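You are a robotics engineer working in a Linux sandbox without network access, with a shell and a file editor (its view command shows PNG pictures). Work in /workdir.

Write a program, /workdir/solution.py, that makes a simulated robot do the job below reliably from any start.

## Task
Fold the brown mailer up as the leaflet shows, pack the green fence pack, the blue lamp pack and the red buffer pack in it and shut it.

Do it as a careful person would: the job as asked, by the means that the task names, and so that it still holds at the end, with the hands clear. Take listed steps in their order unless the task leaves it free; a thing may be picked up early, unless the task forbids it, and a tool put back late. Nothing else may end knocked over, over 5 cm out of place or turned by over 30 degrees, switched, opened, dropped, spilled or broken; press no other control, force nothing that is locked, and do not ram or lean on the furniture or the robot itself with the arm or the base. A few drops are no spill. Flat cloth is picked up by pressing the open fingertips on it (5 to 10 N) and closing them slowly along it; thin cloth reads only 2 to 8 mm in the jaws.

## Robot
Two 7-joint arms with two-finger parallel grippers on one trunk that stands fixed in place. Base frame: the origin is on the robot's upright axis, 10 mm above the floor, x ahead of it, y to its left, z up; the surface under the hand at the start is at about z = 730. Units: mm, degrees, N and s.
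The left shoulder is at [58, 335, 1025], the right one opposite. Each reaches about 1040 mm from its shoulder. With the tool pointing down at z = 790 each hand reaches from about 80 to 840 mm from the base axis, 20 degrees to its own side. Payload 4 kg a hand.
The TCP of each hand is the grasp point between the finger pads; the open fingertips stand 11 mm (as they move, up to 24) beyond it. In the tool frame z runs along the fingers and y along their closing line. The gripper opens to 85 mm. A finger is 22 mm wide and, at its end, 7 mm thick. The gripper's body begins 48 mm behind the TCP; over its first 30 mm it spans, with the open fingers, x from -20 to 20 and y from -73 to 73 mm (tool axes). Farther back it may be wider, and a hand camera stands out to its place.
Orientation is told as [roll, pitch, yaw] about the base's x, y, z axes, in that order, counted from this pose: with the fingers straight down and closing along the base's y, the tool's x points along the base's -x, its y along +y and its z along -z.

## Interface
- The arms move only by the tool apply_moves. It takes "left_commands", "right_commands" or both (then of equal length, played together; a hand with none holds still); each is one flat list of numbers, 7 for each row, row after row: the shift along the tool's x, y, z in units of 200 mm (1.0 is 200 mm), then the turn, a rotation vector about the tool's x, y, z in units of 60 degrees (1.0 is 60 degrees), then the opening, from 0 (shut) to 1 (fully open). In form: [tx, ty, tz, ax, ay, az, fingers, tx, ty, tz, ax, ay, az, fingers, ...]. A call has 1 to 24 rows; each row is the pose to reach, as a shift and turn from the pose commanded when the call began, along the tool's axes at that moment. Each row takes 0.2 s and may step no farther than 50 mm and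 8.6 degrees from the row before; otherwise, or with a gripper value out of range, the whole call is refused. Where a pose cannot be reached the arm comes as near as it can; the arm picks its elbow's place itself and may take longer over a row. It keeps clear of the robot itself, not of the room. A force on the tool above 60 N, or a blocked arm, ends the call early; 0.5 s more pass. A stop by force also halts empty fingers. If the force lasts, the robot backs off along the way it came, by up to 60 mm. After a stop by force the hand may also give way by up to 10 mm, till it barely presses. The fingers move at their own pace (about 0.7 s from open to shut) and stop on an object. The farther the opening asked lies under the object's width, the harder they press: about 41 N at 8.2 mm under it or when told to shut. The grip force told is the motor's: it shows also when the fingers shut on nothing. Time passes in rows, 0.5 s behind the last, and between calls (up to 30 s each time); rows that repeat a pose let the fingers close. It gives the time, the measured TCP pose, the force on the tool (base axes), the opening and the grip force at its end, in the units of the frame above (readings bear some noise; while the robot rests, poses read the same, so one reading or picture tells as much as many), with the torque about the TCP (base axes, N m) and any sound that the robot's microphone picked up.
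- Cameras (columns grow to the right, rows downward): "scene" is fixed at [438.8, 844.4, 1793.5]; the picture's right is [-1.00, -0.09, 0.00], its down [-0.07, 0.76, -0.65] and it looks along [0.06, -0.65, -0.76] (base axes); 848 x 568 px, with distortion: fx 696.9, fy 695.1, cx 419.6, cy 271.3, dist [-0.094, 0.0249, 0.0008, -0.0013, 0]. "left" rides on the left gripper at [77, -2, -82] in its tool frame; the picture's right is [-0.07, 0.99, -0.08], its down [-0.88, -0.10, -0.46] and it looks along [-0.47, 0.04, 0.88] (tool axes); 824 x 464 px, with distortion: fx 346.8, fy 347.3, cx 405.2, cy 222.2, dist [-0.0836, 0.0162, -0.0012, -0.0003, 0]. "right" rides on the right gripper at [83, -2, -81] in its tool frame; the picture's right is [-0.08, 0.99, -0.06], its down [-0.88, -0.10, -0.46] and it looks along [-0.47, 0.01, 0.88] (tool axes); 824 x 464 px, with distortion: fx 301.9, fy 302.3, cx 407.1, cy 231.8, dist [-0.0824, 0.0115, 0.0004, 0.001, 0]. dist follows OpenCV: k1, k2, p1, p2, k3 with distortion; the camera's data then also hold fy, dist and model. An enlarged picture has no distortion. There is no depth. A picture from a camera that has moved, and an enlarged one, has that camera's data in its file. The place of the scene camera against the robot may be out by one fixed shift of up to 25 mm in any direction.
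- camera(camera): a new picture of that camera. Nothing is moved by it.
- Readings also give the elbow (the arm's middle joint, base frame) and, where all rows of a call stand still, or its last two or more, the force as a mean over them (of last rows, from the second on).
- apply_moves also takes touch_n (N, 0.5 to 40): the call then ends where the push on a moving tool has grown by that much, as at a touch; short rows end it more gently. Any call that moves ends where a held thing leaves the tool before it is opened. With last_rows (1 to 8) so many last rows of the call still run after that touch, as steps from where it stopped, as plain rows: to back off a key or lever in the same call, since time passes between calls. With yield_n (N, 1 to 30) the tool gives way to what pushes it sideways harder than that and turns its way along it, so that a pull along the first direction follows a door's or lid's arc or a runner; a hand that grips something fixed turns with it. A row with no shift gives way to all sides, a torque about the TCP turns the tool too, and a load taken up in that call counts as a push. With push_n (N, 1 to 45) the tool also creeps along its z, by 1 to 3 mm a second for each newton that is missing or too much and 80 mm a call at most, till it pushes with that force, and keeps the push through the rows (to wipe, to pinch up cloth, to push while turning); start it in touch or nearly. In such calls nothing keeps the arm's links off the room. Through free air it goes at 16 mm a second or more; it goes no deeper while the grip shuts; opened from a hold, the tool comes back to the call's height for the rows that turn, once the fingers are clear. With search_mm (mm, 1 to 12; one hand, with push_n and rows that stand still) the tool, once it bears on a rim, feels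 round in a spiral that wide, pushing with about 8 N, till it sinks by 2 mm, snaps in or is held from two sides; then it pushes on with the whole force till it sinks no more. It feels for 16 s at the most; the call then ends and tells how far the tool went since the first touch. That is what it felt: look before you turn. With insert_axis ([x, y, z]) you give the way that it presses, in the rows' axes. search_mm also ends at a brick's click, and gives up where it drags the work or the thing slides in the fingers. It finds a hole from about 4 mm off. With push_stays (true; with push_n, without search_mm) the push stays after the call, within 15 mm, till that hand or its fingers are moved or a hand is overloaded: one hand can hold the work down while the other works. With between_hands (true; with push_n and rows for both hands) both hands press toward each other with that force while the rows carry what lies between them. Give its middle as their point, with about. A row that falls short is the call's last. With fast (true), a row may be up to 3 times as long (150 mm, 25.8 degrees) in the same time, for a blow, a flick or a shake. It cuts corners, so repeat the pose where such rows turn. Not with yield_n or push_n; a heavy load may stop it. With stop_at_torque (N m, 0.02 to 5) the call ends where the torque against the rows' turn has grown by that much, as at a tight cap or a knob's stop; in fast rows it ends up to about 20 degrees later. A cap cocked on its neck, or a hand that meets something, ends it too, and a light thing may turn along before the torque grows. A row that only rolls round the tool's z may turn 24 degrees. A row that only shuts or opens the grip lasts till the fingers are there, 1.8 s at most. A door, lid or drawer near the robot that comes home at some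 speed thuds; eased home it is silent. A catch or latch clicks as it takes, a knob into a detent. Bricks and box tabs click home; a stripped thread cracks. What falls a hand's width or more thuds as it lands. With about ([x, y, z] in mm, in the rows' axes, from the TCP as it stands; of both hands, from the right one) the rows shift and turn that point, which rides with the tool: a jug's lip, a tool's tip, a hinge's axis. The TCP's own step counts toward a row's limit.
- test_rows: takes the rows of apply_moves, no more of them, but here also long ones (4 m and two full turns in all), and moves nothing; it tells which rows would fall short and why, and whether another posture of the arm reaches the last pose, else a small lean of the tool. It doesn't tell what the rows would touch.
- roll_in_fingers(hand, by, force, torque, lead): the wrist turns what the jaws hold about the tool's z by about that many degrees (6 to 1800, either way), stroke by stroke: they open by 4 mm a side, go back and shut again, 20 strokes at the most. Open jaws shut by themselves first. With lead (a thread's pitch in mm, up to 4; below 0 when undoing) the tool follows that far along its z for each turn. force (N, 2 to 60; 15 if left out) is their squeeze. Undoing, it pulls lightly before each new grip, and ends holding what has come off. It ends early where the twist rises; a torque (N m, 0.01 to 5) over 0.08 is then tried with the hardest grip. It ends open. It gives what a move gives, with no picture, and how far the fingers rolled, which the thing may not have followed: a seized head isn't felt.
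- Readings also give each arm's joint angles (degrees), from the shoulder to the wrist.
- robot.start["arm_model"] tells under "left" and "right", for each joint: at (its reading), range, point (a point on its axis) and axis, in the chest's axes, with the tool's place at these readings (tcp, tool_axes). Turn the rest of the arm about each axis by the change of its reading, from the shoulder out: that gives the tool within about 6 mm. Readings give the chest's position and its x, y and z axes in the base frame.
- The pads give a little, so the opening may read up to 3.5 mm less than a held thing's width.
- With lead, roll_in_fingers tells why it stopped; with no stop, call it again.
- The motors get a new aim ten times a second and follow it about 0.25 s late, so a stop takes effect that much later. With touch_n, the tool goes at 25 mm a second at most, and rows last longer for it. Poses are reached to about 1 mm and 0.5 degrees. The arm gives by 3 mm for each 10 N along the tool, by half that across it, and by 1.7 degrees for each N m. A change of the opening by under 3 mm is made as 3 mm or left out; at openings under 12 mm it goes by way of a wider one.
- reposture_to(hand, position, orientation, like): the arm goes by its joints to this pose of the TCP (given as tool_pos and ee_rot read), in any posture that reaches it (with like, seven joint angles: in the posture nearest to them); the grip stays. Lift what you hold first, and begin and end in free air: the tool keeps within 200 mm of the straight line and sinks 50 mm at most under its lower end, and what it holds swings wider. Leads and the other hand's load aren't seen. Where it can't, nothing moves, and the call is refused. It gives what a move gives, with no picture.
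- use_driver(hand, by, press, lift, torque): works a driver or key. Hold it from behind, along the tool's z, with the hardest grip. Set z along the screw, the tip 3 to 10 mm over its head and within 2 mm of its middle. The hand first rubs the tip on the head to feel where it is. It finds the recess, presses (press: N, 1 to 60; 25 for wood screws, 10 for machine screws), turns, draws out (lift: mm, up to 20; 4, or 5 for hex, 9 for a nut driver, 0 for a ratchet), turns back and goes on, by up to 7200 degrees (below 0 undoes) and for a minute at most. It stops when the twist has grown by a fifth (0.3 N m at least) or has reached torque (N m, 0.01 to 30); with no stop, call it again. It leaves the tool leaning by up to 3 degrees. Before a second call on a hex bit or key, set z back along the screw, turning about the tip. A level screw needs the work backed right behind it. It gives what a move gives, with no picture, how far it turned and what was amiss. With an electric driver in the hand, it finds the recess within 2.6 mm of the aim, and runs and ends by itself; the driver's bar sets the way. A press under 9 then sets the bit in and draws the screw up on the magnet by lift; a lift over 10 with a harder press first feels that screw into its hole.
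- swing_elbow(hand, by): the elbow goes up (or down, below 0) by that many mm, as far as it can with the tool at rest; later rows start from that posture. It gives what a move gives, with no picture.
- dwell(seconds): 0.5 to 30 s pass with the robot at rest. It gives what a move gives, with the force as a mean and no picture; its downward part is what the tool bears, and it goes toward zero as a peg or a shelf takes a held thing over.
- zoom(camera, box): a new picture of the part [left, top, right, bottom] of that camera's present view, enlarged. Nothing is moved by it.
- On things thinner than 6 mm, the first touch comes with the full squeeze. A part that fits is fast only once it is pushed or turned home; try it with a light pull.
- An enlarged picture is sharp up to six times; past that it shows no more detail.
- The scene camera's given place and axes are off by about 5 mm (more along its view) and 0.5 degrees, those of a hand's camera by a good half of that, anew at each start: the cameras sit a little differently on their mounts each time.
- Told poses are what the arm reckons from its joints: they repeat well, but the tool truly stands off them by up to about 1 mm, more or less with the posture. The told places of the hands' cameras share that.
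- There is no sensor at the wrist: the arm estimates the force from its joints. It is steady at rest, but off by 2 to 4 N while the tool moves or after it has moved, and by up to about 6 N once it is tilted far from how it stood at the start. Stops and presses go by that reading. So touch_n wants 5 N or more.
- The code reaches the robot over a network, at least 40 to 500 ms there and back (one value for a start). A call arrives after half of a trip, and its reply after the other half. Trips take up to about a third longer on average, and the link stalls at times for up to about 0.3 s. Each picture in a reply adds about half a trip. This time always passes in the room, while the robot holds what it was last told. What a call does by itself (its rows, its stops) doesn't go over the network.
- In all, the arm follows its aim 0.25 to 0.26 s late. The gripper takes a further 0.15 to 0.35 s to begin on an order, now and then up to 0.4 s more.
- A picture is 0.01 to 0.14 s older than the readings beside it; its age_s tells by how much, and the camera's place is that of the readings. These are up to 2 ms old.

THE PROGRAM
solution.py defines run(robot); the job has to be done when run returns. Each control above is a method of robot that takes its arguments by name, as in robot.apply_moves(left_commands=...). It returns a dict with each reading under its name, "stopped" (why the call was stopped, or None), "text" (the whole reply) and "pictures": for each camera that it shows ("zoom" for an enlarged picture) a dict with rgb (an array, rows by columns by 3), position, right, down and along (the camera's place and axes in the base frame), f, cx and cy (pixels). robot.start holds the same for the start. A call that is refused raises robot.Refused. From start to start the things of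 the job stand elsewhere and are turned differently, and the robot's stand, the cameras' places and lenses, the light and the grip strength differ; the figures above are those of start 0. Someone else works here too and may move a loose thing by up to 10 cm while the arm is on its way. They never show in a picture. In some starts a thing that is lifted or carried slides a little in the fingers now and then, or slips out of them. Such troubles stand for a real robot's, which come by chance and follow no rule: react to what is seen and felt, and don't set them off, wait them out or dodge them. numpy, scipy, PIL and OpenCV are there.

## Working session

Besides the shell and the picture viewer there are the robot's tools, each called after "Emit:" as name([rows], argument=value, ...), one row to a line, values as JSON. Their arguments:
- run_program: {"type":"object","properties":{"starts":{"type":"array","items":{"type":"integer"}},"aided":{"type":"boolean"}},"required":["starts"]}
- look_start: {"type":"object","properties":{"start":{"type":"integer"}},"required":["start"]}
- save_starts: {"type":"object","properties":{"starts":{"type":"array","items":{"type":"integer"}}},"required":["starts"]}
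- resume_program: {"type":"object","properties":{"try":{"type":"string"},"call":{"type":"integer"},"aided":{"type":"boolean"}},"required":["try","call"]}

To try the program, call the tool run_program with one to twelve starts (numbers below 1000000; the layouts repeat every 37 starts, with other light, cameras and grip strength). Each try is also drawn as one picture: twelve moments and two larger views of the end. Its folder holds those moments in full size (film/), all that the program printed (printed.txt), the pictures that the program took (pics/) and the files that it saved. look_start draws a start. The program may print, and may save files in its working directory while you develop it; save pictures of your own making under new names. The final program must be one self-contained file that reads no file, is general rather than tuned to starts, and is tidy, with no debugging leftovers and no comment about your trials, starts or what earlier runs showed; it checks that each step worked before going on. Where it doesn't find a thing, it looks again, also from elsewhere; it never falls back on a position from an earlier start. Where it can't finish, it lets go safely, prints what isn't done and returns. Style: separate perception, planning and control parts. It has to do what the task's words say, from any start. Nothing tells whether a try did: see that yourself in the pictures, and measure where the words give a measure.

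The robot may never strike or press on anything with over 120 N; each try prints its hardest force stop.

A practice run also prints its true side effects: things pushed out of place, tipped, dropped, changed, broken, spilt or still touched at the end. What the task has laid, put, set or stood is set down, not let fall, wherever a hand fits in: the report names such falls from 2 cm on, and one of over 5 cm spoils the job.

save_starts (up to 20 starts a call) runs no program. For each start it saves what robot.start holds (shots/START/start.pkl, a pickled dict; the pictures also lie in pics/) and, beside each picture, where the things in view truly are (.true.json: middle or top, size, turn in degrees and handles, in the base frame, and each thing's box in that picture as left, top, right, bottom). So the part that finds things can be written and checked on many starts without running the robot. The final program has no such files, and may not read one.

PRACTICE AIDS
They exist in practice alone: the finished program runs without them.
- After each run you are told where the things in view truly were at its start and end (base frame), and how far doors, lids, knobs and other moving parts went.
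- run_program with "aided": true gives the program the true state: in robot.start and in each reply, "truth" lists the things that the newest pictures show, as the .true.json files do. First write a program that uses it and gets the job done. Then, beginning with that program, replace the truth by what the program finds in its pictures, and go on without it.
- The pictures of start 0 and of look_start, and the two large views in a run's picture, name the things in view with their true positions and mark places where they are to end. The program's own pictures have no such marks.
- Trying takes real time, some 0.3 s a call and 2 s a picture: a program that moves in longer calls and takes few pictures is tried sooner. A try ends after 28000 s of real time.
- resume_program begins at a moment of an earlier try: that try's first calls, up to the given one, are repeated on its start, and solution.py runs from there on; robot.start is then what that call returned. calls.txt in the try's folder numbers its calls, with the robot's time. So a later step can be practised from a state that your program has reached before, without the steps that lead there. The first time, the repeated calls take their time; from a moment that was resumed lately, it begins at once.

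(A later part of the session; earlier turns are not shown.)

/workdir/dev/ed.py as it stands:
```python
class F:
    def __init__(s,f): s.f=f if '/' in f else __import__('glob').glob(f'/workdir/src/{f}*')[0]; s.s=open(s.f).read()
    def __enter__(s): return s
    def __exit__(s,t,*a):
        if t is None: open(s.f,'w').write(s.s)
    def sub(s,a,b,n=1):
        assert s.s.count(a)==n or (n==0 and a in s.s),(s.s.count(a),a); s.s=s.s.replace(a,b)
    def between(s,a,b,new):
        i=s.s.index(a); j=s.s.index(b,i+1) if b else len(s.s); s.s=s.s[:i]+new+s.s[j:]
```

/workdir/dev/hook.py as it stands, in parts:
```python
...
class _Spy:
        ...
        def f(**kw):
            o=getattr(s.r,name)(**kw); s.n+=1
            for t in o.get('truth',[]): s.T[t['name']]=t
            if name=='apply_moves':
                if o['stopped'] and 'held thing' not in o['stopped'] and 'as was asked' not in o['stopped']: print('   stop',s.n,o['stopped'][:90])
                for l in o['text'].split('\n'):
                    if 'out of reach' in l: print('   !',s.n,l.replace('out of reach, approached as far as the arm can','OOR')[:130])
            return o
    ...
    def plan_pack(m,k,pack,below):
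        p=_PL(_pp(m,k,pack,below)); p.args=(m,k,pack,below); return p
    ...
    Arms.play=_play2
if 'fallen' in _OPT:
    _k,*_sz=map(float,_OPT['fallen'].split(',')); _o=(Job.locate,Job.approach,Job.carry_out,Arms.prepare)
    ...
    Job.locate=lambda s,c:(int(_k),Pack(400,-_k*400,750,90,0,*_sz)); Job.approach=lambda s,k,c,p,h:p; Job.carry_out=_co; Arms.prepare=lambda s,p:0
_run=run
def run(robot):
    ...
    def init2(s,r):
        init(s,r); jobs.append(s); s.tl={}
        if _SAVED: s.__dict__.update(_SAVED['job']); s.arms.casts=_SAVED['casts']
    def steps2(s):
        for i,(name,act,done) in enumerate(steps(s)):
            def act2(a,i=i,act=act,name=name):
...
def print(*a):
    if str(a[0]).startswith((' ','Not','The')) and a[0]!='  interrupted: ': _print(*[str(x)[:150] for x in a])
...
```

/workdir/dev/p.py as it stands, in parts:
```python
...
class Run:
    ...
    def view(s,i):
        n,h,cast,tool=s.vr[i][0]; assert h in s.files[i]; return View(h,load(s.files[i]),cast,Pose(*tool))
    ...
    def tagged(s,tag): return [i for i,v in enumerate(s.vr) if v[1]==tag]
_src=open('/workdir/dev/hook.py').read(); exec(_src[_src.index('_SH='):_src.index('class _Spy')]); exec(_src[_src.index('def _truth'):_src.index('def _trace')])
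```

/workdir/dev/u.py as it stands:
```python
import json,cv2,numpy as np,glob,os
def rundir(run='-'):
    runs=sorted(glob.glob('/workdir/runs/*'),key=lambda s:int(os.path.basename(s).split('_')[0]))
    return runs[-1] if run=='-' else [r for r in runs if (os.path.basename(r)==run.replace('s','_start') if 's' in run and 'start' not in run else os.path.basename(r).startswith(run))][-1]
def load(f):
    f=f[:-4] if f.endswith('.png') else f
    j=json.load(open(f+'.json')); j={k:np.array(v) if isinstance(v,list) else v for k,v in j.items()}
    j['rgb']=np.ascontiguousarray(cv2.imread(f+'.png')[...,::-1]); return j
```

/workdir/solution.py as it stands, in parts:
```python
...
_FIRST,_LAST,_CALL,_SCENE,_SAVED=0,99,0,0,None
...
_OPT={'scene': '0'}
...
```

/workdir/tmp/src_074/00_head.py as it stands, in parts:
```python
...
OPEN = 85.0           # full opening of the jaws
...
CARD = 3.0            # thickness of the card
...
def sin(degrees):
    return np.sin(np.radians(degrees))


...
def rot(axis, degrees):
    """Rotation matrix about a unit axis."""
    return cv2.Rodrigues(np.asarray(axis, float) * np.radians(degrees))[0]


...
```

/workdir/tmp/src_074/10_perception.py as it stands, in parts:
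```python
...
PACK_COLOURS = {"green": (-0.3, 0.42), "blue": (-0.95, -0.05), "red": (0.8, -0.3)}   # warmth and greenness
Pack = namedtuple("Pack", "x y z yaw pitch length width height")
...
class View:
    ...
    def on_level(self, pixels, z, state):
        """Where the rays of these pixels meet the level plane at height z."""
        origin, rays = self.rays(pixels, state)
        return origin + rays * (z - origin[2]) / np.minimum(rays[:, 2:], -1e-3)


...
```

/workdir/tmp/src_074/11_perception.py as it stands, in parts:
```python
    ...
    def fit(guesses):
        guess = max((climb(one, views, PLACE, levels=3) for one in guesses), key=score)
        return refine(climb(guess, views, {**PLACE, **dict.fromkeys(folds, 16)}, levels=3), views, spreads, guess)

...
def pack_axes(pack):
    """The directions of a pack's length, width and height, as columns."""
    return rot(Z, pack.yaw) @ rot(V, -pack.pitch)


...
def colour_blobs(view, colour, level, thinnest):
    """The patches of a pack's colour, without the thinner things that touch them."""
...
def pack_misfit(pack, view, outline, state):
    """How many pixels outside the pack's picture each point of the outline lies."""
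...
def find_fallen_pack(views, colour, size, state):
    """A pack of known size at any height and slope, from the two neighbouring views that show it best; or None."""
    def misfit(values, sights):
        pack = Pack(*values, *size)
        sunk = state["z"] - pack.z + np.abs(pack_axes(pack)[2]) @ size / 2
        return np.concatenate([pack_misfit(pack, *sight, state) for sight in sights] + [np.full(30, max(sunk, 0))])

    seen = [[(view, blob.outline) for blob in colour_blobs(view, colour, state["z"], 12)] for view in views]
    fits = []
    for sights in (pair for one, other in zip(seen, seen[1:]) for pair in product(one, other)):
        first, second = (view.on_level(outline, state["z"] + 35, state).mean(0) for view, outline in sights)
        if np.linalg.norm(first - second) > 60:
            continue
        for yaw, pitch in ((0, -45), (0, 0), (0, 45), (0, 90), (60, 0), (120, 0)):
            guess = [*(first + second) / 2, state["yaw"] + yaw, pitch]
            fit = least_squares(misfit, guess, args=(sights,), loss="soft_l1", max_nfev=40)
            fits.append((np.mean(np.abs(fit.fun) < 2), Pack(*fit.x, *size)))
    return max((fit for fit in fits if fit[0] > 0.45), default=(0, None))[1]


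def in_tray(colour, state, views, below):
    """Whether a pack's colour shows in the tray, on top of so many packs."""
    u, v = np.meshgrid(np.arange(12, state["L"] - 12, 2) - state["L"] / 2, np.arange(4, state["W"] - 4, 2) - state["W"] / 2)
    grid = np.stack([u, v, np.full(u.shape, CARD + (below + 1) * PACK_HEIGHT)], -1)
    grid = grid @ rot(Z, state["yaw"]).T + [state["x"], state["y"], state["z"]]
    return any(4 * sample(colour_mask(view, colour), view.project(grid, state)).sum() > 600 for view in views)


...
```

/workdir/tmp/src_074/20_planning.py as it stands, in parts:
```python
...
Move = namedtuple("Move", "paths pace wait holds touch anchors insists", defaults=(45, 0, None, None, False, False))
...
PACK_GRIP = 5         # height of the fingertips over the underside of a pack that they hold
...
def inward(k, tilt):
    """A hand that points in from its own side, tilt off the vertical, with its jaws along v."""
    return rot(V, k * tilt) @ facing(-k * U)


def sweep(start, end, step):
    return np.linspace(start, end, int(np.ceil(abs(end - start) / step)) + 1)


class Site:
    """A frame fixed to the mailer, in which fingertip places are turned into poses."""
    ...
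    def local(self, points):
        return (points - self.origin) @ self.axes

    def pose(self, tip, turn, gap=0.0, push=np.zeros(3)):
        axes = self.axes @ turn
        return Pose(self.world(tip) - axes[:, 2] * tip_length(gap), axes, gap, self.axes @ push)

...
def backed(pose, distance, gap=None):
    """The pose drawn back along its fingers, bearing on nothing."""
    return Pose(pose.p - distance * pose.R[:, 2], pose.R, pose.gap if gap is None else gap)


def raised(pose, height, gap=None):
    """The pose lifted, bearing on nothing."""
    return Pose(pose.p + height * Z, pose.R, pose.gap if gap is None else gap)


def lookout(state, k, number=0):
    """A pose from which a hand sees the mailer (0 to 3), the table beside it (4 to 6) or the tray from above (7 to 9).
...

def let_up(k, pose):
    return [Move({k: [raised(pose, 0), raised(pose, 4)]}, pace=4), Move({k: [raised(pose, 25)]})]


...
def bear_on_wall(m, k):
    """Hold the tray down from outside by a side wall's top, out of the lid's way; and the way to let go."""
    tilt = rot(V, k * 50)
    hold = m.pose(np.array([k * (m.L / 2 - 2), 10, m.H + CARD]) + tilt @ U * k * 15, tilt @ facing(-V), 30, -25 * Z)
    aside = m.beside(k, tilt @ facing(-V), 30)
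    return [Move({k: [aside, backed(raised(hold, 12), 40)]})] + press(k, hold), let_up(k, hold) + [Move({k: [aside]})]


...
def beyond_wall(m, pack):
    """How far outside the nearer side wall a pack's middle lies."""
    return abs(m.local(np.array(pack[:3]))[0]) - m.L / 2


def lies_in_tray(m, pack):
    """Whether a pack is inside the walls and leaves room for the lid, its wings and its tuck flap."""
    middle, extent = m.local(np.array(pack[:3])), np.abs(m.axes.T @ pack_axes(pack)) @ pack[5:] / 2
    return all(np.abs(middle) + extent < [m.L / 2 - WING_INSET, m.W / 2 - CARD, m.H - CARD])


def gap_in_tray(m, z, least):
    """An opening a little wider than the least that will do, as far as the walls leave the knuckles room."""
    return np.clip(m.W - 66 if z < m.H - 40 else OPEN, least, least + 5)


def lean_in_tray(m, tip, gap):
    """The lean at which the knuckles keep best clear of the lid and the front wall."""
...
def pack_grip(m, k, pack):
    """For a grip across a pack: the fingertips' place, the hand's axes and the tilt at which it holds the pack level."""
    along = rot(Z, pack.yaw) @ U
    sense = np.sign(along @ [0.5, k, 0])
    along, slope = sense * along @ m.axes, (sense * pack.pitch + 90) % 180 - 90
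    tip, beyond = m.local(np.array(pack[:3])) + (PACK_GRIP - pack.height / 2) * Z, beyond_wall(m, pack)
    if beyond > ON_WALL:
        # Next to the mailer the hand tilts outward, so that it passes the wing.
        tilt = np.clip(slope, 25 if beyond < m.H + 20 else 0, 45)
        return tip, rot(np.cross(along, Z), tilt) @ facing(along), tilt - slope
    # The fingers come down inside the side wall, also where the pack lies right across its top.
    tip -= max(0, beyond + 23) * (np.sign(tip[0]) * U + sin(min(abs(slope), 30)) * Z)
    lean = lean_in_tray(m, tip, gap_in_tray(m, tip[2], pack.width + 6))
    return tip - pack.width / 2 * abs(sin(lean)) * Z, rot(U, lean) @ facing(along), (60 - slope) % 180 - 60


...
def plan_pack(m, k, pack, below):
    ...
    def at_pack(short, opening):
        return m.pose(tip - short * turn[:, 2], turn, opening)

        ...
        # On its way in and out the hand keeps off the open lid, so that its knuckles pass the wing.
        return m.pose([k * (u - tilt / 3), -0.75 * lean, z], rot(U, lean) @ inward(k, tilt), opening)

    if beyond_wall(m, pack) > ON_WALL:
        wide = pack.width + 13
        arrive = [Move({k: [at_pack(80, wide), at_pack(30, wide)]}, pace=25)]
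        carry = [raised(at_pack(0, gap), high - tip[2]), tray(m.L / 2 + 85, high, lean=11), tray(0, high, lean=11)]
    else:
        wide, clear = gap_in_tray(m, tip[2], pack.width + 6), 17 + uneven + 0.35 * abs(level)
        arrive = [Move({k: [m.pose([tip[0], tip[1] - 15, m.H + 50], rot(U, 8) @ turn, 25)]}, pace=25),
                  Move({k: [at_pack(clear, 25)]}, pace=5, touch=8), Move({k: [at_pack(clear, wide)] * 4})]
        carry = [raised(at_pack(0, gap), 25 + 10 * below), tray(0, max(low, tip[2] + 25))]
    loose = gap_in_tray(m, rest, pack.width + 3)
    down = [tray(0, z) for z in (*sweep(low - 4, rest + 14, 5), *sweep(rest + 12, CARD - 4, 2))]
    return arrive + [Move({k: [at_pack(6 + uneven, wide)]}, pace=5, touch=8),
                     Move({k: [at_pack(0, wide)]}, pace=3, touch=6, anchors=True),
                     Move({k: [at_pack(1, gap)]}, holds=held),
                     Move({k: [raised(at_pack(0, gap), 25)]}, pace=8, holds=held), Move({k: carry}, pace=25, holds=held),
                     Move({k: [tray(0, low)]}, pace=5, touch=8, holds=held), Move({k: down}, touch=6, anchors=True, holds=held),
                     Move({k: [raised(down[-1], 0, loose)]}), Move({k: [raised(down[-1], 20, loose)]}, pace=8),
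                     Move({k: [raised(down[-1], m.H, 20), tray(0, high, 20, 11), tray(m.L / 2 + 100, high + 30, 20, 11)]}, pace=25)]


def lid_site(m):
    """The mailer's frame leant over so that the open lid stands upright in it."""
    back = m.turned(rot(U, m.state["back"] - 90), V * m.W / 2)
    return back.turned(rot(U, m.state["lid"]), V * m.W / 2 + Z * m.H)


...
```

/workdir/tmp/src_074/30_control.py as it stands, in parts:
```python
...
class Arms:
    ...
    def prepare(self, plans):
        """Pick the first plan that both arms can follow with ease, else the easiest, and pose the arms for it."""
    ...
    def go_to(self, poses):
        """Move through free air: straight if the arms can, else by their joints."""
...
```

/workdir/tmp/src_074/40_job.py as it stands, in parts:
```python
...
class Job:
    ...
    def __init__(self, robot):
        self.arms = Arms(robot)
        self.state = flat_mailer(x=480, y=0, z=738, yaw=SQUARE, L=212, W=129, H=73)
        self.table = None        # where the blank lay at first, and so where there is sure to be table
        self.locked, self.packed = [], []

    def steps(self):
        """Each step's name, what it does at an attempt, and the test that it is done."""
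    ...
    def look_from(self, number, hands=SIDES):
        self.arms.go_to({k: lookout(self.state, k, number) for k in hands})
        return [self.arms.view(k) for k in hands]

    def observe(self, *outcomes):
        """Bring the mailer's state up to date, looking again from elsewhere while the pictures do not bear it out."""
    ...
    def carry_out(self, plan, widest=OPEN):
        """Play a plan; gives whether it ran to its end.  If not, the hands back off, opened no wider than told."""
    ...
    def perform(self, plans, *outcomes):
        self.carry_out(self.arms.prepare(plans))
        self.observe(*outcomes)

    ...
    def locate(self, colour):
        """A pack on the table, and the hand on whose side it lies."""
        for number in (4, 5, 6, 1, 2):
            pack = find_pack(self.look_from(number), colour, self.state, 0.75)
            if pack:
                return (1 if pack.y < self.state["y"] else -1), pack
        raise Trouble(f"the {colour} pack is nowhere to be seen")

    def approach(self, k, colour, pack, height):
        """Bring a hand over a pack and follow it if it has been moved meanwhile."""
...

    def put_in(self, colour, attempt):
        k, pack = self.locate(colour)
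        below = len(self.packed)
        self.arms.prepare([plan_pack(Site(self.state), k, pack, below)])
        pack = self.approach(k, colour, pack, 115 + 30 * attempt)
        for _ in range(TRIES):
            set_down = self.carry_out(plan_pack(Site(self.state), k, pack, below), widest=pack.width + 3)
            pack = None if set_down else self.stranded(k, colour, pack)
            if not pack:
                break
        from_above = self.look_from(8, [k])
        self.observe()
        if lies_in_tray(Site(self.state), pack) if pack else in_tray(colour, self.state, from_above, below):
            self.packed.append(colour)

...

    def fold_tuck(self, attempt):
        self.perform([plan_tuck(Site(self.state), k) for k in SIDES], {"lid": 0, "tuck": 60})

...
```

```bash
cd /workdir && cat > tmp/e.py <<'E'
exec(open('/workdir/dev/ed.py').read())
with F('20') as f:
    f.sub('return np.clip(m.W - 66 if z < m.H - 40 else OPEN, least, least + 5)','return np.clip(m.W - 71 if z < m.H - 40 else OPEN, least, least + 5)')
    f.sub('pack.width + 6))\n    return tip','pack.width + 5))\n    return tip')
    f.sub('gap_in_tray(m, tip[2], pack.width + 6), 17','gap_in_tray(m, tip[2], pack.width + 5), 17')
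    f.sub('''def lid_site(m):''','''def plan_centre(m, k, pack):
    """Draw a pack that lies flat in the tray to where the jaws have most room; None if it need not or cannot be."""
    top = m.local(np.array(pack[:3])) + pack.height / 2 * Z
    way = np.array([0, 4, top[2]]) - top
    if abs(sin(pack.pitch)) > 0.3 or top[2] > m.H - 5 or beyond_wall(m, pack) > 0 or np.hypot(way[0] / 3, way[1]) < 4:
        return None
    spot = top + np.clip(way, -12, 12)
    turn = rot(U, lean_in_tray(m, spot, 0)) @ inward(k, 0)

    def at(share, height=0, force=0):
        return m.pose(spot + share * way + height * Z, turn, 0, -force * Z)

    return [Move({k: [backed(at(0), m.H + 40)]}, pace=25), Move({k: [backed(at(0), 8)]}, pace=5, touch=8),
            Move({k: [at(0, -4)]}, pace=2, touch=6, anchors=True),
            Move({k: [at(0, -4, 4), at(1, -4, 4), at(1, -4, 4), at(1, 4)]}, pace=4),
            Move({k: [backed(at(1), m.H + 40)]}, pace=25)]


def lid_site(m):''')
with F('40') as f:
    f.sub('''        self.locked, self.packed = [], []
''','''        self.locked, self.packed = [], []
        self.carriers, self.sizes = {}, {}   # by colour: the hand that last went for a pack, and the pack's size
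''')
    f.between('    def put_in(self','    def fold_tuck(','''    def reach_for(self, colour, attempt):
        """Find a pack on the table and bring the hand on its side over it."""
        k, pack = self.locate(colour)
        self.arms.prepare([plan_pack(Site(self.state), k, pack, len(self.packed))])
        pack = self.approach(k, colour, pack, 115 + 30 * attempt)
        self.carriers[colour], self.sizes[colour] = k, pack[5:]
        return pack

    def stranded(self, colour, may_centre=True):
        """Where a pack lies that has slipped from the hand in, on or next to the tray; None if it is not there."""
        k = self.carriers[colour]
        views = [view for number in (9, 8, 7) for view in self.look_from(number, [k])]
        self.observe()
        pack = find_fallen_pack(views, colour, self.sizes[colour], self.state)
        if not pack or beyond_wall(Site(self.state), pack) > self.state["H"] + 20:
            return None
        self.arms.go_to({k: lookout(self.state, k, 7)})
        plan = may_centre and plan_centre(Site(self.state), k, pack)
        if not plan:
            return pack
        self.carry_out(plan)
        return self.stranded(colour, may_centre=False)

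    def put_in(self, colour, attempt):
        """Set a pack down in the tray; if it slips from the hand on the way, take it up again where it lands."""
        pack = (colour in self.carriers and self.stranded(colour)) or self.reach_for(colour, attempt)
        k, below = self.carriers[colour], len(self.packed)
        for _ in range(3):
            set_down = self.carry_out(plan_pack(Site(self.state), k, pack, below), widest=pack.width + 3)
            pack = None if set_down else self.stranded(colour)
            if not pack:
                break
        from_above = self.look_from(8, [k])
        self.observe()
        if lies_in_tray(Site(self.state), pack) if pack else in_tray(colour, self.state, from_above, below):
            self.packed.append(colour)

''')
with F('/workdir/dev/hook.py') as f:
    f.between("if 'fallen' in _OPT:","_run=run",'')
    f.sub("s.arms.casts=_SAVED['casts']\n","""s.arms.casts=_SAVED['casts']
        if 'fallen' in _OPT: k,*sz=map(float,_OPT['fallen'].split(',')); c=list(PACK_COLOURS)[len(s.packed)]; s.carriers[c],s.sizes[c]=int(k),tuple(sz)
""")
E
python3 tmp/e.py; dev/mk from=074s19:12:1 fallen=1,116,55,16 last=14 scene=0
```

```text
074_start19 call 260
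```

Emit:
resume_program(try="074_start19", call=287, aided=true)

```text
start 19: the program ran to its end; ended at 1092 s after 309 calls; force stops 0; side effects: none; picture: runs/075_start19/film.png
truly, at the start (base frame, mm): brown mailer middle [515.0, -13.0, 743.0], turned -103.0 degrees; green fence pack middle [534.0, -325.0, 749.0], turned 155.0 degrees; brown mailer inside top [519.0, -14.0, 744.0], turned -103.0 degrees; blue lamp pack middle [382.0, 306.0, 750.0], turned 89.0 degrees; red buffer pack middle [464.0, 337.0, 749.0], turned -88.0 degrees; brown mailer left inner wall middle [563.0, 195.0, 743.0], turned to 0.0 degrees (shut 90.0, open 0.0); brown mailer left front ear middle [448.0, 139.0, 743.0], turned to -0.0 degrees (shut 90.0, open 0.0); brown mailer left wall top middle [555.0, 160.0, 743.0], turned to 0.0 degrees (shut 90.0, open 0.0); brown mailer left outer wall middle [546.0, 123.0, 743.0], turned to 0.0 degrees (shut 90.0, open 0.0); blue plug middle [546.0, 464.0, 748.0], turned 102.0 degrees; brown mailer right outer wall middle [484.0, -149.0, 743.0], turned to 0.0 degrees (shut 90.0, open 0.0); brown mailer right wall top middle [475.0, -185.0, 743.0], turned to 0.0 degrees (shut 90.0, open 0.0); brown mailer right front ear middle [388.0, -119.0, 743.0], turned to -0.0 degrees (shut 90.0, open 0.0); brown mailer right inner wall middle [467.0, -220.0, 743.0], turned to 0.0 degrees (shut 90.0, open 0.0); brown mailer left back ear middle [641.0, 94.0, 743.0], turned to 0.0 degrees (shut 90.0, open 0.0); yellow plug middle [578.0, 486.0, 748.0], turned 103.0 degrees
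truly, at the end (base frame, mm): brown mailer middle [509.0, 63.0, 743.0], turned -90.0 degrees; green fence pack middle [501.0, 29.0, 752.0], turned -92.0 degrees; blue lamp pack middle [509.0, 63.0, 769.0], turned 90.0 degrees; red buffer pack middle [509.0, 63.0, 785.0], turned -90.0 degrees; brown mailer left lid wing middle [580.0, 182.0, 876.0], turned to 1.0 degrees (shut 90.0, open 0.0); brown mailer right lid wing middle [578.0, -57.0, 876.0], turned to 1.1 degrees (shut 90.0, open 0.0); brown mailer left wall top middle [510.0, 166.0, 810.0], turned to 91.3 degrees (shut 90.0, open 0.0); brown mailer right wall top middle [508.0, -39.0, 810.0], turned to 94.0 degrees (shut 90.0, open 0.0); brown mailer tuck flap middle [582.0, 63.0, 971.0], turned to 0.2 degrees (shut 90.0, open 0.0); brown mailer left outer wall middle [510.0, 169.0, 777.0], turned to 89.6 degrees (shut 90.0, open 0.0); brown mailer right outer wall middle [508.0, -43.0, 777.0], turned to 89.6 degrees (shut 90.0, open 0.0); brown mailer left inner wall middle [510.0, 162.0, 777.0], turned to 88.1 degrees (shut 90.0, open 0.0); brown mailer left back ear middle [547.0, 165.0, 776.0], turned to 89.6 degrees (shut 90.0, open 0.0); brown mailer right inner wall middle [508.0, -36.0, 776.0], turned to 85.3 degrees (shut 90.0, open 0.0); brown mailer right back ear middle [546.0, -40.0, 776.0], turned to 89.6 degrees (shut 90.0, open 0.0); brown mailer left front ear middle [472.0, 166.0, 776.0], turned to 89.6 degrees (shut 90.0, open 0.0)
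truly, parts that move: brown mailer left inner wall turns from 90 (shut) to 0 (open) degrees: 0 at the start, -0.1 to 102.1 on the way, 88.1 at the end; brown mailer left front ear turns from 90 (shut) to 0 (open) degrees: -0 at the start, -13.8 to 151.6 on the way, 89.6 at the end; brown mailer left wall top turns from 90 (shut) to 0 (open) degrees: 0 at the start, 0 to 93.4 on the way, 91.3 at the end; brown mailer left outer wall turns from 90 (shut) to 0 (open) degrees: 0 at the start, 0 to 90.4 on the way, 89.6 at the end; brown mailer right outer wall turns from 90 (shut) to 0 (open) degrees: 0 at the start, 0 to 90.3 on the way, 89.6 at the end; brown mailer right wall top turns from 90 (shut) to 0 (open) degrees: 0 at the start, -0.1 to 99.2 on the way, 94 at the end; brown mailer right front ear turns from 90 (shut) to 0 (open) degrees: -0 at the start, -13.8 to 152.7 on the way, 89.6 at the end; brown mailer right inner wall turns from 90 (shut) to 0 (open) degrees: 0 at the start, 0 to 99.3 on the way, 85.3 at the end
 12a@270 ; 12a@285 ;  interrupted: something is in the way
 12a@301 ; 12a@316 ;  interrupted: something is in the way
 12a@332 ; 12a@347 ;  interrupted: something is in the way
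 12a@363 ; 12a@378 ; 12a@384 ; 12a@390 ; 12a@402 x=497 y=31 yaw=-90 ; 12b@411 ; 12b@426 ;  interrupted: something is in the way
 12b@442 ; 12b@457 ;  interrupted: something is in the way
 12b@473 ; 12b@488 ;  interrupted: something is in the way
 12b@504 ; 12b@519 ; 12b@525 ; 13a@547 ; 14a@569 ;The mailer is folded, packed and shut.
```

```bash
cd /workdir && dev/t 075s19 12 0 | sed 's/L\[[^R]*R/R/' | head -24
```

```text
12 put the green pack in 0
262  R[4,-35,190]g85.0f[0,2,1]
264  R[94,-37,186]g85.0f[1,1,-1]
266  R[203,-37,186]g85.0f[0,1,2]
268 
271  R[204,-36,185]g85.0f[0,2,1]
272  R[26,-13,118]g0.0f[0,2,1]
273  R[26,3,20]g0.0f[1,0,1]
274  R[25,2,20]g0.0f[1,0,0]
275  R[-12,7,27]g0.0f[-1,2,0] x=523 y=26
276  R[-11,-9,129]g0.0f[0,2,0]
277  R[2,-35,189]g85.0f[-1,3,-1]
279  R[92,-35,185]g85.0f[0,2,2]
281  R[203,-36,185]g85.0f[1,1,1]
283 
286  R[203,-36,185]g85.0f[0,2,1]
287  R[36,-16,117]g25.2f[1,3,0]
288  R[36,-2,20]g25.5f[1,2,3]
289  R[35,-2,20]g63.7/1f[-1,2,4] x=518 lid=-1
290  R[36,-1,20]g63.7f[1,3,2]
291  R[36,-2,20]g63.7f[1,3,2]
292  R[36,-5,119]g58.4f[0,2,-1]
293  R[3,-37,189]g85.0f[-1,1,1]
295  R[94,-37,184]g85.0f[0,1,2]
```

```bash
cd /workdir && cat > tmp/e.py <<'E'
exec(open('/workdir/dev/ed.py').read())
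with F('20') as f:
    f.between('def plan_centre(','def lid_site(','''def plan_centre(m, pack):
    """Hold the tray, and with the fingertips on a pack that lies flat in it draw that to where the jaws have room."""
    top = m.local(np.array(pack[:3])) + pack.height / 2 * Z
    k, way = (1 if top[0] > 0 else -1), np.array([0, 4, top[2]]) - top
    spot = top + np.clip(way, -12, 12)
    turn = rot(U, max(lean_in_tray(m, spot, 0), 6)) @ inward(k, 20)

    def at(share, height, force=0):
        return m.pose(spot + share * way + height * Z, turn, 0, -force * Z)

    take, leave = bear_on_wall(m, -k)
    aside = m.pose([k * (m.L / 2 + 100), -15, m.H + 60], turn)
    return (take + [Move({k: [aside, backed(at(0, 4), m.H + 40)]}), Move({k: [backed(at(0, 4), 15)]}, pace=5, touch=8),
                    Move({k: [at(0, -8)]}, pace=2, touch=6, anchors=True),
                    Move({k: [at(0, -8, 5), at(1, -8, 5), at(1, -8, 5), at(1, 0)]}, pace=4),
                    Move({k: [backed(at(1, 0), m.H + 40), aside]}, pace=25)] + leave)


''')
    f.sub('''def gap_in_tray(''','''def flat_in_tray(m, pack):
    return abs(sin(pack.pitch)) < 0.3 and pack.z - m.state["z"] < m.H - 12 and beyond_wall(m, pack) < 0


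def gap_in_tray(''')
    f.sub('''        arrive = [Move({k: [m.pose([tip[0], tip[1] - 15, m.H + 50], rot(U, 8) @ turn, 25)]}, pace=25),
                  Move({k: [at_pack(clear, 25)]}, pace=5, touch=8), Move({k: [at_pack(clear, wide)] * 4})]
''','''        arrive = [Move({k: [m.pose([tip[0], tip[1] - 15, m.H + 50], rot(U, 8) @ turn, 25)]}, pace=25),
                  Move({k: [at_pack(clear + 6, 25)]}, pace=5, touch=8), Move({k: [at_pack(clear + 6, wide)] * 4})]
''')
    f.sub('17 + uneven + 0.35 * abs(level)','21 + uneven + 0.3 * abs(level)')
    f.sub('clear + 6','clear',2)
with F('11') as f:
    f.sub('''    def misfit(values, sights):
        pack = Pack(*values, *size)
        sunk = state["z"] - pack.z + np.abs(pack_axes(pack)[2]) @ size / 2
        return np.concatenate([pack_misfit(pack, *sight, state) for sight in sights] + [np.full(30, max(sunk, 0))])
''','''    def sunk(pack):
        return max(state["z"] + CARD / 2 - pack.z + np.abs(pack_axes(pack)[2]) @ size / 2, 0)

    def misfit(values, sights):
        pack = Pack(*values, *size)
        return np.concatenate([pack_misfit(pack, *sight, state) for sight in sights] + [np.full(30, sunk(pack))])
''')
    f.sub('''            fits.append((np.mean(np.abs(fit.fun) < 2), Pack(*fit.x, *size)))
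''','''            pack = Pack(*fit.x, *size)
            fits.append((np.mean(np.abs(fit.fun) < 2), pack._replace(z=pack.z + sunk(pack))))
''')
with F('40') as f:
    f.sub('def stranded(self, colour, may_centre=True):','def stranded(self, colour):')
    f.between('        plan = may_centre','    def put_in(','''        return pack

''')
    f.sub('''        for _ in range(3):
            set_down = self.carry_out(plan_pack(Site(self.state), k, pack, below), widest=pack.width + 3)
            pack = None if set_down else self.stranded(colour)
''','''        for again in range(3):
            set_down = self.carry_out(plan_pack(Site(self.state), k, pack, below), widest=pack.width + 3)
            pack = None if set_down else self.stranded(colour)
            if pack and again and flat_in_tray(Site(self.state), pack):
                self.perform([plan_centre(Site(self.state), pack)])
                pack = self.stranded(colour)
''')
E
python3 tmp/e.py; cat dev/tfall.py; python3 dev/tfall.py 074s19 075s19 2>&1 | head -30
```

```text
exec(open('/workdir/dev/p.py').read())
for r in sys.argv[1:]:
    R=Run(r)
    for o in R.obs:
        if not o[3] or int(o[0][:-1]) not in (12,13,14): continue
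        i=R.idx[o[3][0][0]]; st=o[5]; c=list(PACK_COLOURS)[int(o[0][:-1])-12]; T=[e for j in (i-3,i-2,i-1) for n,e in R.vr[j][2].items() if n.startswith(c) and n.endswith('pack')]
        if len({R.vr[j][0][1] for j in (i-3,i-2,i-1)})>1:
            v=[R.view(i-1)]; print(r,o[0],'in_tray',[int(in_tray(x,st,v,int(o[0][:-1])-12)) for x in PACK_COLOURS]); continue
        T=T[-1]; t=time.time(); p=find_fallen_pack([R.view(j) for j in (i-3,i-2,i-1)],c,T['size'],st)
        print(r,o[0],T['tilt'],p and np.r_[np.array(p[:3])-T['centre'],(p.yaw-T['yaw']+90)%180-90,p.pitch],round(time.time()-t,1))
074s19 12a 0 [-23.8  17.4  47.9  88.4 119.1] 1.5
074s19 12a in_tray [0, 0, 0]
074s19 12b 0 [-0.   0.8 -1.6  0.6  0. ] 2.0
074s19 12b 0 [  0.5   1.   -1.6   0.2 180. ] 1.9
074s19 12b 0 [  0.3   1.3  -1.6   0.4 180. ] 2.1
074s19 12b 0 [  0.7   1.7  -1.6  -0.2 180. ] 2.0
074s19 12b in_tray [1, 0, 0]
074s19 12b in_tray [0, 0, 0]
074s19 12b in_tray [1, 0, 0]
075s19 12a 0 [ 0.1  0.7 -1.6  0.6  0. ] 2.0
075s19 12a 0 [ 0.8  1.2 -1.6  0.4  0. ] 2.1
075s19 12a 0 [ 0.6  1.5 -1.6 -0.   0. ] 2.0
075s19 12a 0 [ 0.8  1.3 -1.6  0.2 -0. ] 2.0
075s19 12a 0 [  0.5   0.7  -1.6  -0.5 180. ] 2.0
075s19 12a 0 [ 0.9  0.  -1.6  0.  -0. ] 2.0
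075s19 12a 0 [ 0.7  0.2 -1.6  0.4 -0. ] 1.9
075s19 12a 0 [ 0.1 -0.4 -1.6  0.6 -0. ] 2.1
075s19 12a in_tray [1, 0, 0]
075s19 12a in_tray [0, 0, 0]
075s19 12a in_tray [1, 0, 0]
075s19 12b 0 [-1.5 -0.1 -1.6 -0.3 -0. ] 1.9
075s19 12b 0 [-0.2 -0.4 -1.6  0.2  0. ] 1.9
075s19 12b 0 [-0.   0.  -1.6  0.9 -0. ] 1.8
075s19 12b 0 [-0.1  0.1 -1.6  0.9 -0. ] 1.9
075s19 12b 0 [-0.2 -0.1 -1.6  0.8 -0. ] 1.8
075s19 12b 0 [-0.2  0.1 -1.6  0.9 -0. ] 2.0
075s19 12b 0 [-0.  -0.5 -1.6  0.6  0. ] 1.8
075s19 12b 0 [-0.2 -0.3 -1.6  0.6 -0. ] 1.9
075s19 12b in_tray [1, 0, 0]
075s19 13a in_tray [0, 1, 0]
```

```bash
cd /workdir && ls -d runs/069* runs/071* runs/072* && cat > tmp/a6.py <<'E'
exec(open('/workdir/dev/p.py').read())
def ff(views, colour, size, state, rim):
    def misfit(values, sights):
        pack = Pack(*values[:5], *size)
        sunk=max(state["z"] + CARD / 2 - pack.z + np.abs(pack_axes(pack)[2]) @ size / 2, 0)
        return np.concatenate([pack_misfit(pack, *sight, state)+rim*values[5] for sight in sights] + [np.full(30, sunk*0), np.full(10,values[5])])
    seen = [[(view, blob.outline) for blob in colour_blobs(view, colour, state["z"], 12)] for view in views]; fits = []
    for sights in (pair for one, other in zip(seen, seen[1:]) for pair in product(one, other)):
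        first, second = (view.on_level(outline, state["z"] + 35, state).mean(0) for view, outline in sights)
        if np.linalg.norm(first - second) > 60: continue
        for yaw, pitch in ((0, -45), (0, 0), (0, 45), (0, 90), (60, 0), (120, 0)):
            fit = least_squares(misfit, [*(first + second) / 2, state["yaw"] + yaw, pitch,0], args=(sights,), loss="soft_l1", max_nfev=40)
            fits.append((np.mean(np.abs(fit.fun) < 2), tuple(fit.x)))
    return max((fit for fit in fits if fit[0] > 0.45), default=(0, None))
for r in sys.argv[1:]:
    R=Run(r); n=0
    for o in R.obs:
        if not o[3] or int(o[0][:-1]) not in (12,13,14) or n>5: continue
        i=R.idx[o[3][0][0]]; st=o[5]; c=list(PACK_COLOURS)[int(o[0][:-1])-12]; T=[e for j in (i-3,i-2,i-1) for n_,e in R.vr[j][2].items() if n_.startswith(c) and n_.endswith('pack')]
        if len({R.vr[j][0][1] for j in (i-3,i-2,i-1)})>1: continue
        T=T[-1]; vs=[R.view(j) for j in (i-3,i-2,i-1)]; n+=1; s=f"{r} {o[0]} {T['tilt']}"
        for rim in (0,1):
            sh,p=ff(vs,c,T['size'],st,rim); s+=f" | {sh:.2f} {p and np.round(np.r_[np.array(p[:3])-T['centre']]).astype(int)} {p and round(p[5],1)}"
        print(s)
E
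export OMP_NUM_THREADS=1; python3 tmp/a6.py 074s19 $(ls -d runs/071* | sed 's/runs.//; s/_start/s/') > tmp/o1 & python3 tmp/a6.py $(ls -d runs/069* runs/072* | sed 's/runs.//; s/_start/s/') > tmp/o2; wait; cat tmp/o1 tmp/o2 | head -50
```

```text
runs/069_start4
runs/071_start4
runs/072_start3
074s19 12a 0 | 0.63 [-24  20  50] 0.0 | 0.77 [-25  -6  11] 19.9
074s19 12b 0 | 0.86 [ 0  1 -9] 0.0 | 0.93 [-1  0 -1] 1.4
074s19 12b 0 | 0.76 [  1   0 -11] 0.0 | 0.80 [ 1  0 -1] 1.8
074s19 12b 0 | 0.75 [  1   1 -11] 0.0 | 0.80 [0 0 0] 1.9
074s19 12b 0 | 0.74 [  1   1 -11] 0.0 | 0.76 [  3   7 -49] -3.4
071s4 12a 64 | 0.70 [  1  12 -10] 0.0 | 0.80 [11 23 43] 34.9
071s4 13a 180 | 1.00 [ 1 -1  3] 0.0 | 1.00 [ 1 -1  3] 0.0
071s4 13a 180 | 0.92 [1 0 1] 0.0 | 0.85 [-2  2 23] 2.2
071s4 13a 130 | 0.99 [ 2  0 -4] 0.0 | 1.00 [ 1  0 -2] 0.8
071s4 14a 144 | 0.78 [ 0 -4  9] 0.0 | 0.80 [-1 -4 11] 0.8
071s4 14a 152 | 0.98 [0 0 2] 0.0 | 0.98 [ 0 -1 -1] -0.8
069s4 13a 40 | 0.98 [ 2  1 -3] 0.0 | 1.00 [1 0 0] 1.3
072s3 12a 42 | 0.93 [ 1  1 -4] 0.0 | 0.93 [ 0  0 -3] 0.5
072s3 13a 63 | 0.69 [-1  0  0] 0.0 | 0.68 [-1  0  2] 1.4
072s3 14a 132 | 0.95 [ 0 -1 -1] 0.0 | 0.96 [ 0 -1  0] 0.1
```

```bash
cd /workdir && cat > tmp/e.py <<'E'
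exec(open('/workdir/dev/ed.py').read())
with F('20') as f:
    f.sub('''                    Move({k: [at(0, -8)]}, pace=2, touch=6, anchors=True),
                    Move({k: [at(0, -8, 5), at(1, -8, 5), at(1, -8, 5), at(1, 0)]}, pace=4),
                    Move({k: [backed(at(1, 0), m.H + 40), aside]}, pace=25)] + leave)''',
'''                    feel_for(k, at(0, 0)), Move({k: [at(0, 0, 5), at(1, 0, 5), at(1, 0, 5), at(1, 8)]}, pace=4),
                    Move({k: [backed(at(1, 8), m.H + 40), aside]}, pace=25)] + leave)''')
    f.sub('Move({k: [backed(at(0, 4), 15)]}, pace=5, touch=8)','Move({k: [at(0, 16)]}, pace=5, touch=8)')
    f.sub('backed(at(0, 4), m.H + 40)','backed(at(0, 16), m.H + 30)')
    f.sub('''def let_up(k, pose):''','''def feel_for(k, pose):
    """Come down till the fingertips meet a surface that is expected at this pose, and go on from where it really is."""
    return Move({k: [raised(pose, -12), pose]}, pace=2, touch=6, anchors=True)


def let_up(k, pose):''')
    f.between('        wide, clear = gap_in_tray','        carry = [raised(at_pack(0, gap), 25 + 10','''        wide, top = gap_in_tray(m, tip[2], pack.width + 5), pack.height - PACK_GRIP + uneven
        clear = top + 8 + 0.33 * abs(level)
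        arrive = [Move({k: [m.pose([tip[0], tip[1] - 15, m.H + 50], rot(U, 8) @ turn, 25)]}, pace=25)]
        if flat_in_tray(m, pack):
            arrive += [Move({k: [at_pack(top + 16, 25)]}, pace=5, touch=8), feel_for(k, at_pack(top, 25))]
        arrive += [Move({k: [at_pack(clear, 25)]}, pace=5, touch=8), Move({k: [at_pack(clear, wide)] * 4})]
''')
    f.sub('sweep(rest + 12, CARD - 4, 2)','sweep(rest + 12, CARD - 12, 2)')
E
python3 tmp/e.py; cat >> dev/hook.py <<'E'
if 'centre' in _OPT:
    _pp2=plan_pack; _n=[2]
    def plan_pack(m,k,pack,below):
        _n[0]-=1
        return [Move({k:[lookout(m.state,k,7)]},holds=(k,90,99))] if _n[0]>=0 else _pp2(m,k,pack,below)
E
dev/mk from=074s19:12:1 fallen=1,116,55,16 last=12 scene=0
```

```text
074_start19 call 260
```

Emit:
resume_program(try="074_start19", call=287, aided=true)

```text
start 19: the program ran to its end; ended at 749 s after 93 calls; force stops 0; side effects: none; picture: runs/076_start19/film.png
truly, at the start (base frame, mm): brown mailer middle [515.0, -13.0, 743.0], turned -103.0 degrees; green fence pack middle [534.0, -325.0, 749.0], turned 155.0 degrees; brown mailer inside top [519.0, -14.0, 744.0], turned -103.0 degrees; blue lamp pack middle [382.0, 306.0, 750.0], turned 89.0 degrees; red buffer pack middle [464.0, 337.0, 749.0], turned -88.0 degrees; brown mailer left inner wall middle [563.0, 195.0, 743.0], turned to 0.0 degrees (shut 90.0, open 0.0); brown mailer left front ear middle [448.0, 139.0, 743.0], turned to -0.0 degrees (shut 90.0, open 0.0); brown mailer left wall top middle [555.0, 160.0, 743.0], turned to 0.0 degrees (shut 90.0, open 0.0); brown mailer left outer wall middle [546.0, 123.0, 743.0], turned to 0.0 degrees (shut 90.0, open 0.0); blue plug middle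 [546.0, 464.0, 748.0], turned 102.0 degrees; brown mailer right outer wall middle [484.0, -149.0, 743.0], turned to 0.0 degrees (shut 90.0, open 0.0); brown mailer right wall top middle [475.0, -185.0, 743.0], turned to 0.0 degrees (shut 90.0, open 0.0); brown mailer right front ear middle [388.0, -119.0, 743.0], turned to -0.0 degrees (shut 90.0, open 0.0); brown mailer right inner wall middle [467.0, -220.0, 743.0], turned to 0.0 degrees (shut 90.0, open 0.0); brown mailer left back ear middle [641.0, 94.0, 743.0], turned to 0.0 degrees (shut 90.0, open 0.0); yellow plug middle [578.0, 486.0, 748.0], turned 103.0 degrees
truly, at the end (base frame, mm): brown mailer middle [518.0, 6.0, 743.0], turned -90.0 degrees; green fence pack middle [516.0, 6.0, 752.0], turned -90.0 degrees; brown mailer inside top [522.0, 6.0, 744.0], turned -90.0 degrees; blue lamp pack middle [382.0, 306.0, 750.0], turned 89.0 degrees; red buffer pack middle [464.0, 337.0, 749.0], turned -88.0 degrees; brown mailer left lid wing middle [585.0, 126.0, 876.0], turned to 1.0 degrees (shut 90.0, open 0.0); brown mailer right lid wing middle [586.0, -113.0, 876.0], turned to 1.1 degrees (shut 90.0, open 0.0); brown mailer right wall top middle [518.0, -96.0, 810.0], turned to 94.2 degrees (shut 90.0, open 0.0); brown mailer left wall top middle [518.0, 109.0, 810.0], turned to 91.4 degrees (shut 90.0, open 0.0); brown mailer tuck flap middle [587.0, 6.0, 971.0], turned to 0.2 degrees (shut 90.0, open 0.0); brown mailer right outer wall middle [518.0, -100.0, 777.0], turned to 89.6 degrees (shut 90.0, open 0.0); brown mailer left outer wall middle [518.0, 112.0, 777.0], turned to 89.6 degrees (shut 90.0, open 0.0); brown mailer right inner wall middle [518.0, -93.0, 776.0], turned to 85.2 degrees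 (shut 90.0, open 0.0); brown mailer left inner wall middle [518.0, 105.0, 777.0], turned to 87.9 degrees (shut 90.0, open 0.0); brown mailer right back ear middle [555.0, -96.0, 775.0], turned to 89.6 degrees (shut 90.0, open 0.0); brown mailer left back ear middle [555.0, 109.0, 775.0], turned to 89.6 degrees (shut 90.0, open 0.0)
truly, parts that move: brown mailer left inner wall turns from 90 (shut) to 0 (open) degrees: 0 at the start, 0 to 88 on the way, 87.9 at the end; brown mailer left front ear turns from 90 (shut) to 0 (open) degrees: -0 at the start, -0 to 89.7 on the way, 89.6 at the end; brown mailer left wall top turns from 90 (shut) to 0 (open) degrees: 0 at the start, 0 to 91.5 on the way, 91.4 at the end; brown mailer left outer wall turns from 90 (shut) to 0 (open) degrees: 0 at the start, 0 to 89.9 on the way, 89.6 at the end; brown mailer right outer wall turns from 90 (shut) to 0 (open) degrees: 0 at the start, 0 to 89.6 on the way, 89.6 at the end; brown mailer right wall top turns from 90 (shut) to 0 (open) degrees: 0 at the start, 0 to 94.2 on the way, 94.2 at the end; brown mailer right front ear turns from 90 (shut) to 0 (open) degrees: -0 at the start, -0 to 89.6 on the way, 89.6 at the end; brown mailer right inner wall turns from 90 (shut) to 0 (open) degrees: 0 at the start, 0 to 85.2 on the way, 85.2 at the end
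 12a@270 ;  interrupted: something is in the way
 12a@288 ;  interrupted: something is in the way
 12a@306 ; 12a@323 ; 12a@332 ; 12a@353 ;The mailer is folded, packed and shut.
```

```bash
cd /workdir && dev/t - 12 0 | sed 's/L\[[^R]*R/R/' | sed -n 6,24p
```

```text
271  R[205,-36,185]g85.0f[0,3,1]
272  R[39,-17,119]g25.2f[-1,2,-1]
273  R[38,-2,35]g25.2f[1,2,-1]
274  R[38,-3,20]g25.5f[1,2,1]
275  R[38,-3,28]g25.2f[0,1,-1]
276  R[38,-3,28]g63.3f[0,4,1]
277  R[38,-3,24]g63.3f[0,1,-2] F=90 x=516
278  R[38,-2,24]g63.3f[1,1,-2]
279  R[38,-6,123]g58.4f[0,2,1]
280  R[2,-36,189]g85.0f[-1,2,2]
282  R[93,-38,185]g85.0f[0,1,0]
284  R[202,-39,185]g85.0f[-1,3,1]
286 
289  R[203,-38,185]g85.0f[0,2,0]
290  R[37,-18,117]g24.8f[0,2,1]
291  R[37,-3,34]g24.8f[0,2,1]
292  R[37,-2,20]g24.8f[1,2,1]
293  R[37,-3,28]g24.8f[0,2,1]
294  R[37,-3,28]g64.0f[1,3,0]
```

```bash
cd /workdir && cat > tmp/e.py <<'E'
exec(open('/workdir/dev/ed.py').read())
with F('40') as f:
    f.sub('if pack and again and flat_in_tray(Site(self.state), pack):','if pack and (again or not below) and flat_in_tray(Site(self.state), pack):')
with F('/workdir/dev/hook.py') as f:
    f.between("if 'centre' in _OPT:",None,'')
E
python3 tmp/e.py; dev/t 073s13 10 0 | tail -32; dev/t 073s13 11 0 | tail -16
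```

```text
187 
192  L[-94,-6,83]g24.4f[-1,0,1]
193  L[-95,1,15]g18.5f[-1,-1,0]
194  L[-95,1,15]g2.7f[-1,-1,0]
196  L[-95,1,15]g2.7f[-1,-2,1] R[107,-10,122]g0.0f[1,1,0] ri=4 rt=5 ro=86
198  L[-93,1,15]g3.1f[-2,-5,13] R[107,-10,122]g0.0f[1,1,0] lfe=92 lbe=92
199  L[-93,1,15]g3.1f[-2,-5,15] R[107,-10,122]g0.0f[1,1,0]
200  L[-92,1,15]g3.1f[-1,-6,17] R[107,-10,122]g0.0f[1,1,0]
201  L[-92,1,15]g3.1f[-1,-7,18] R[107,-10,122]g0.0f[1,1,0]
202  L[-91,1,14]g3.1f[-1,-7,20] R[107,-10,122]g0.0f[1,1,0] lfe=94 lbe=94
203  L[-90,1,14]g3.6f[0,-7,20] R[107,-10,123]g0.0f[1,1,0] F=85
204  L[-90,1,13]g3.6f[0,-8,22] R[107,-11,123]g0.0f[1,1,0] B=82 lfe=95 lbe=96
205  L[-89,1,12]g3.6f[0,-7,22] R[107,-11,123]g0.0f[1,1,0]
206  L[-88,1,11]g3.6f[1,-8,22] R[107,-11,123]g0.0f[1,1,0] F=87 B=84 lbe=97
207  L[-88,1,10]g3.6f[2,-7,22] R[107,-11,123]g0.0f[1,1,0] lfe=97
208  L[-88,1,9]g3.6f[2,-7,22] R[107,-11,123]g0.0f[1,1,0] F=89 B=86
209  L[-92,1,6]g3.6f[0,-6,17] R[107,-10,122]g0.0f[1,1,0] F=92 B=90 lfe=93 lbe=93
210  L[-95,1,7]g3.1f[-1,0,-1] R[107,-10,122]g0.0f[1,1,0] lfe=92 lbe=92
211  L[-95,0,8]g3.1f[0,0,0] R[86,-10,40]g57.5/1f[-1,1,2] rt=68 ri=72 ro=90
214  L[-94,1,8]g2.7f[1,0,3] R[95,-16,11]g9.7/45f[-2,-2,0] y=-33 ri=108 lo=39 lfe=90 lbe=90 rt=73
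215  L[-95,1,7]g2.7f[0,0,2] R[94,-15,11]g9.2/45f[0,1,0] ri=103 rt=77
217  L[-95,0,7]g2.7f[-1,0,1] R[94,-14,13]g10.1/2f[0,1,0]
218  L[-96,2,7]g3.6f[-1,4,1] R[92,15,13]g12.0/9f[2,0,34] x=521 y=-30 yaw=-83 ri=101 lo=36 rt=79
220  L[-96,3,7]g3.6f[-2,3,1] R[92,15,13]g11.5/7f[2,-3,3] ri=96 rt=84
221  L[-95,0,7]g3.1f[-1,0,0] R[92,14,13]g22.1f[1,1,1] B=88 x=510 y=-33 yaw=-89
222  L[-95,0,7]g3.1f[-1,0,0] R[96,-19,75]g22.1f[1,0,0]
223  L[-95,0,7]g3.1f[-1,0,0] R[226,-41,214]g0.0f[1,0,1]
224  L[-95,1,7]g3.1f[-1,0,0] R[226,-41,212]g0.0f[1,0,1]
225  L[-95,0,7]g18.1f[-1,0,2] R[226,-41,212]g0.0f[1,0,1] y=-27 lo=33
226  L[-95,-7,75]g18.1f[0,-1,-1] R[226,-41,212]g0.0f[1,0,1]
227  L[-225,-40,233]g23.9f[-1,0,0] R[226,-41,212]g0.0f[0,0,1]
228 
236  R[94,-25,35]g9.7/45f[1,-1,0]
237  R[95,-25,35]g9.7/45f[0,1,19]
239  L[-107,-10,123]g0.0f[-1,-1,0] R[95,-25,35]g9.7/44f[0,2,17] li=4 lt=4 lo=86
241  L[-86,-11,39]g56.5f[0,0,3] R[96,-25,34]g9.7/45f[2,2,17] F=91 lt=99 li=36 lo=90
243  L[-95,-16,14]g9.2/36f[-1,1,8] R[95,-26,34]g9.7/44f[0,1,13] x=507 li=96 lt=85 [click, click]
245  L[-94,-16,12]g10.5f[-1,0,0] R[95,-26,33]g9.7/45f[1,-2,12]
246  L[-94,15,11]g10.5f[0,3,31] R[95,-26,33]g9.7/45f[1,1,15] li=85 lt=95
248  L[-94,16,12]g10.5f[-2,-2,5] R[96,-26,33]g9.7/45f[1,0,10]
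249  L[-94,15,13]g22.5f[-3,-1,3] R[95,-26,33]g9.7/44f[1,1,12]
250  L[-94,-20,75]g22.5f[-2,0,1] R[95,-26,32]g9.7/45f[1,2,12]
251  L[-224,-38,215]g0.0f[-2,-1,-1] R[95,-26,32]g9.7/44f[2,-1,12]
252  L[-224,-38,215]g0.0f[-2,-1,-1] R[95,-25,35]g9.7/45f[2,1,0]
253  L[-224,-38,215]g0.0f[-2,-1,-1] R[95,-25,36]g30.0f[1,1,0] x=509 rt=82
254  L[-224,-38,215]g0.0f[-2,-1,-1] R[95,-52,101]g30.0f[2,0,0]
255  L[-224,-38,215]g0.0f[-1,-1,0] R[223,-42,215]g30.0f[-1,0,1]
256 
```

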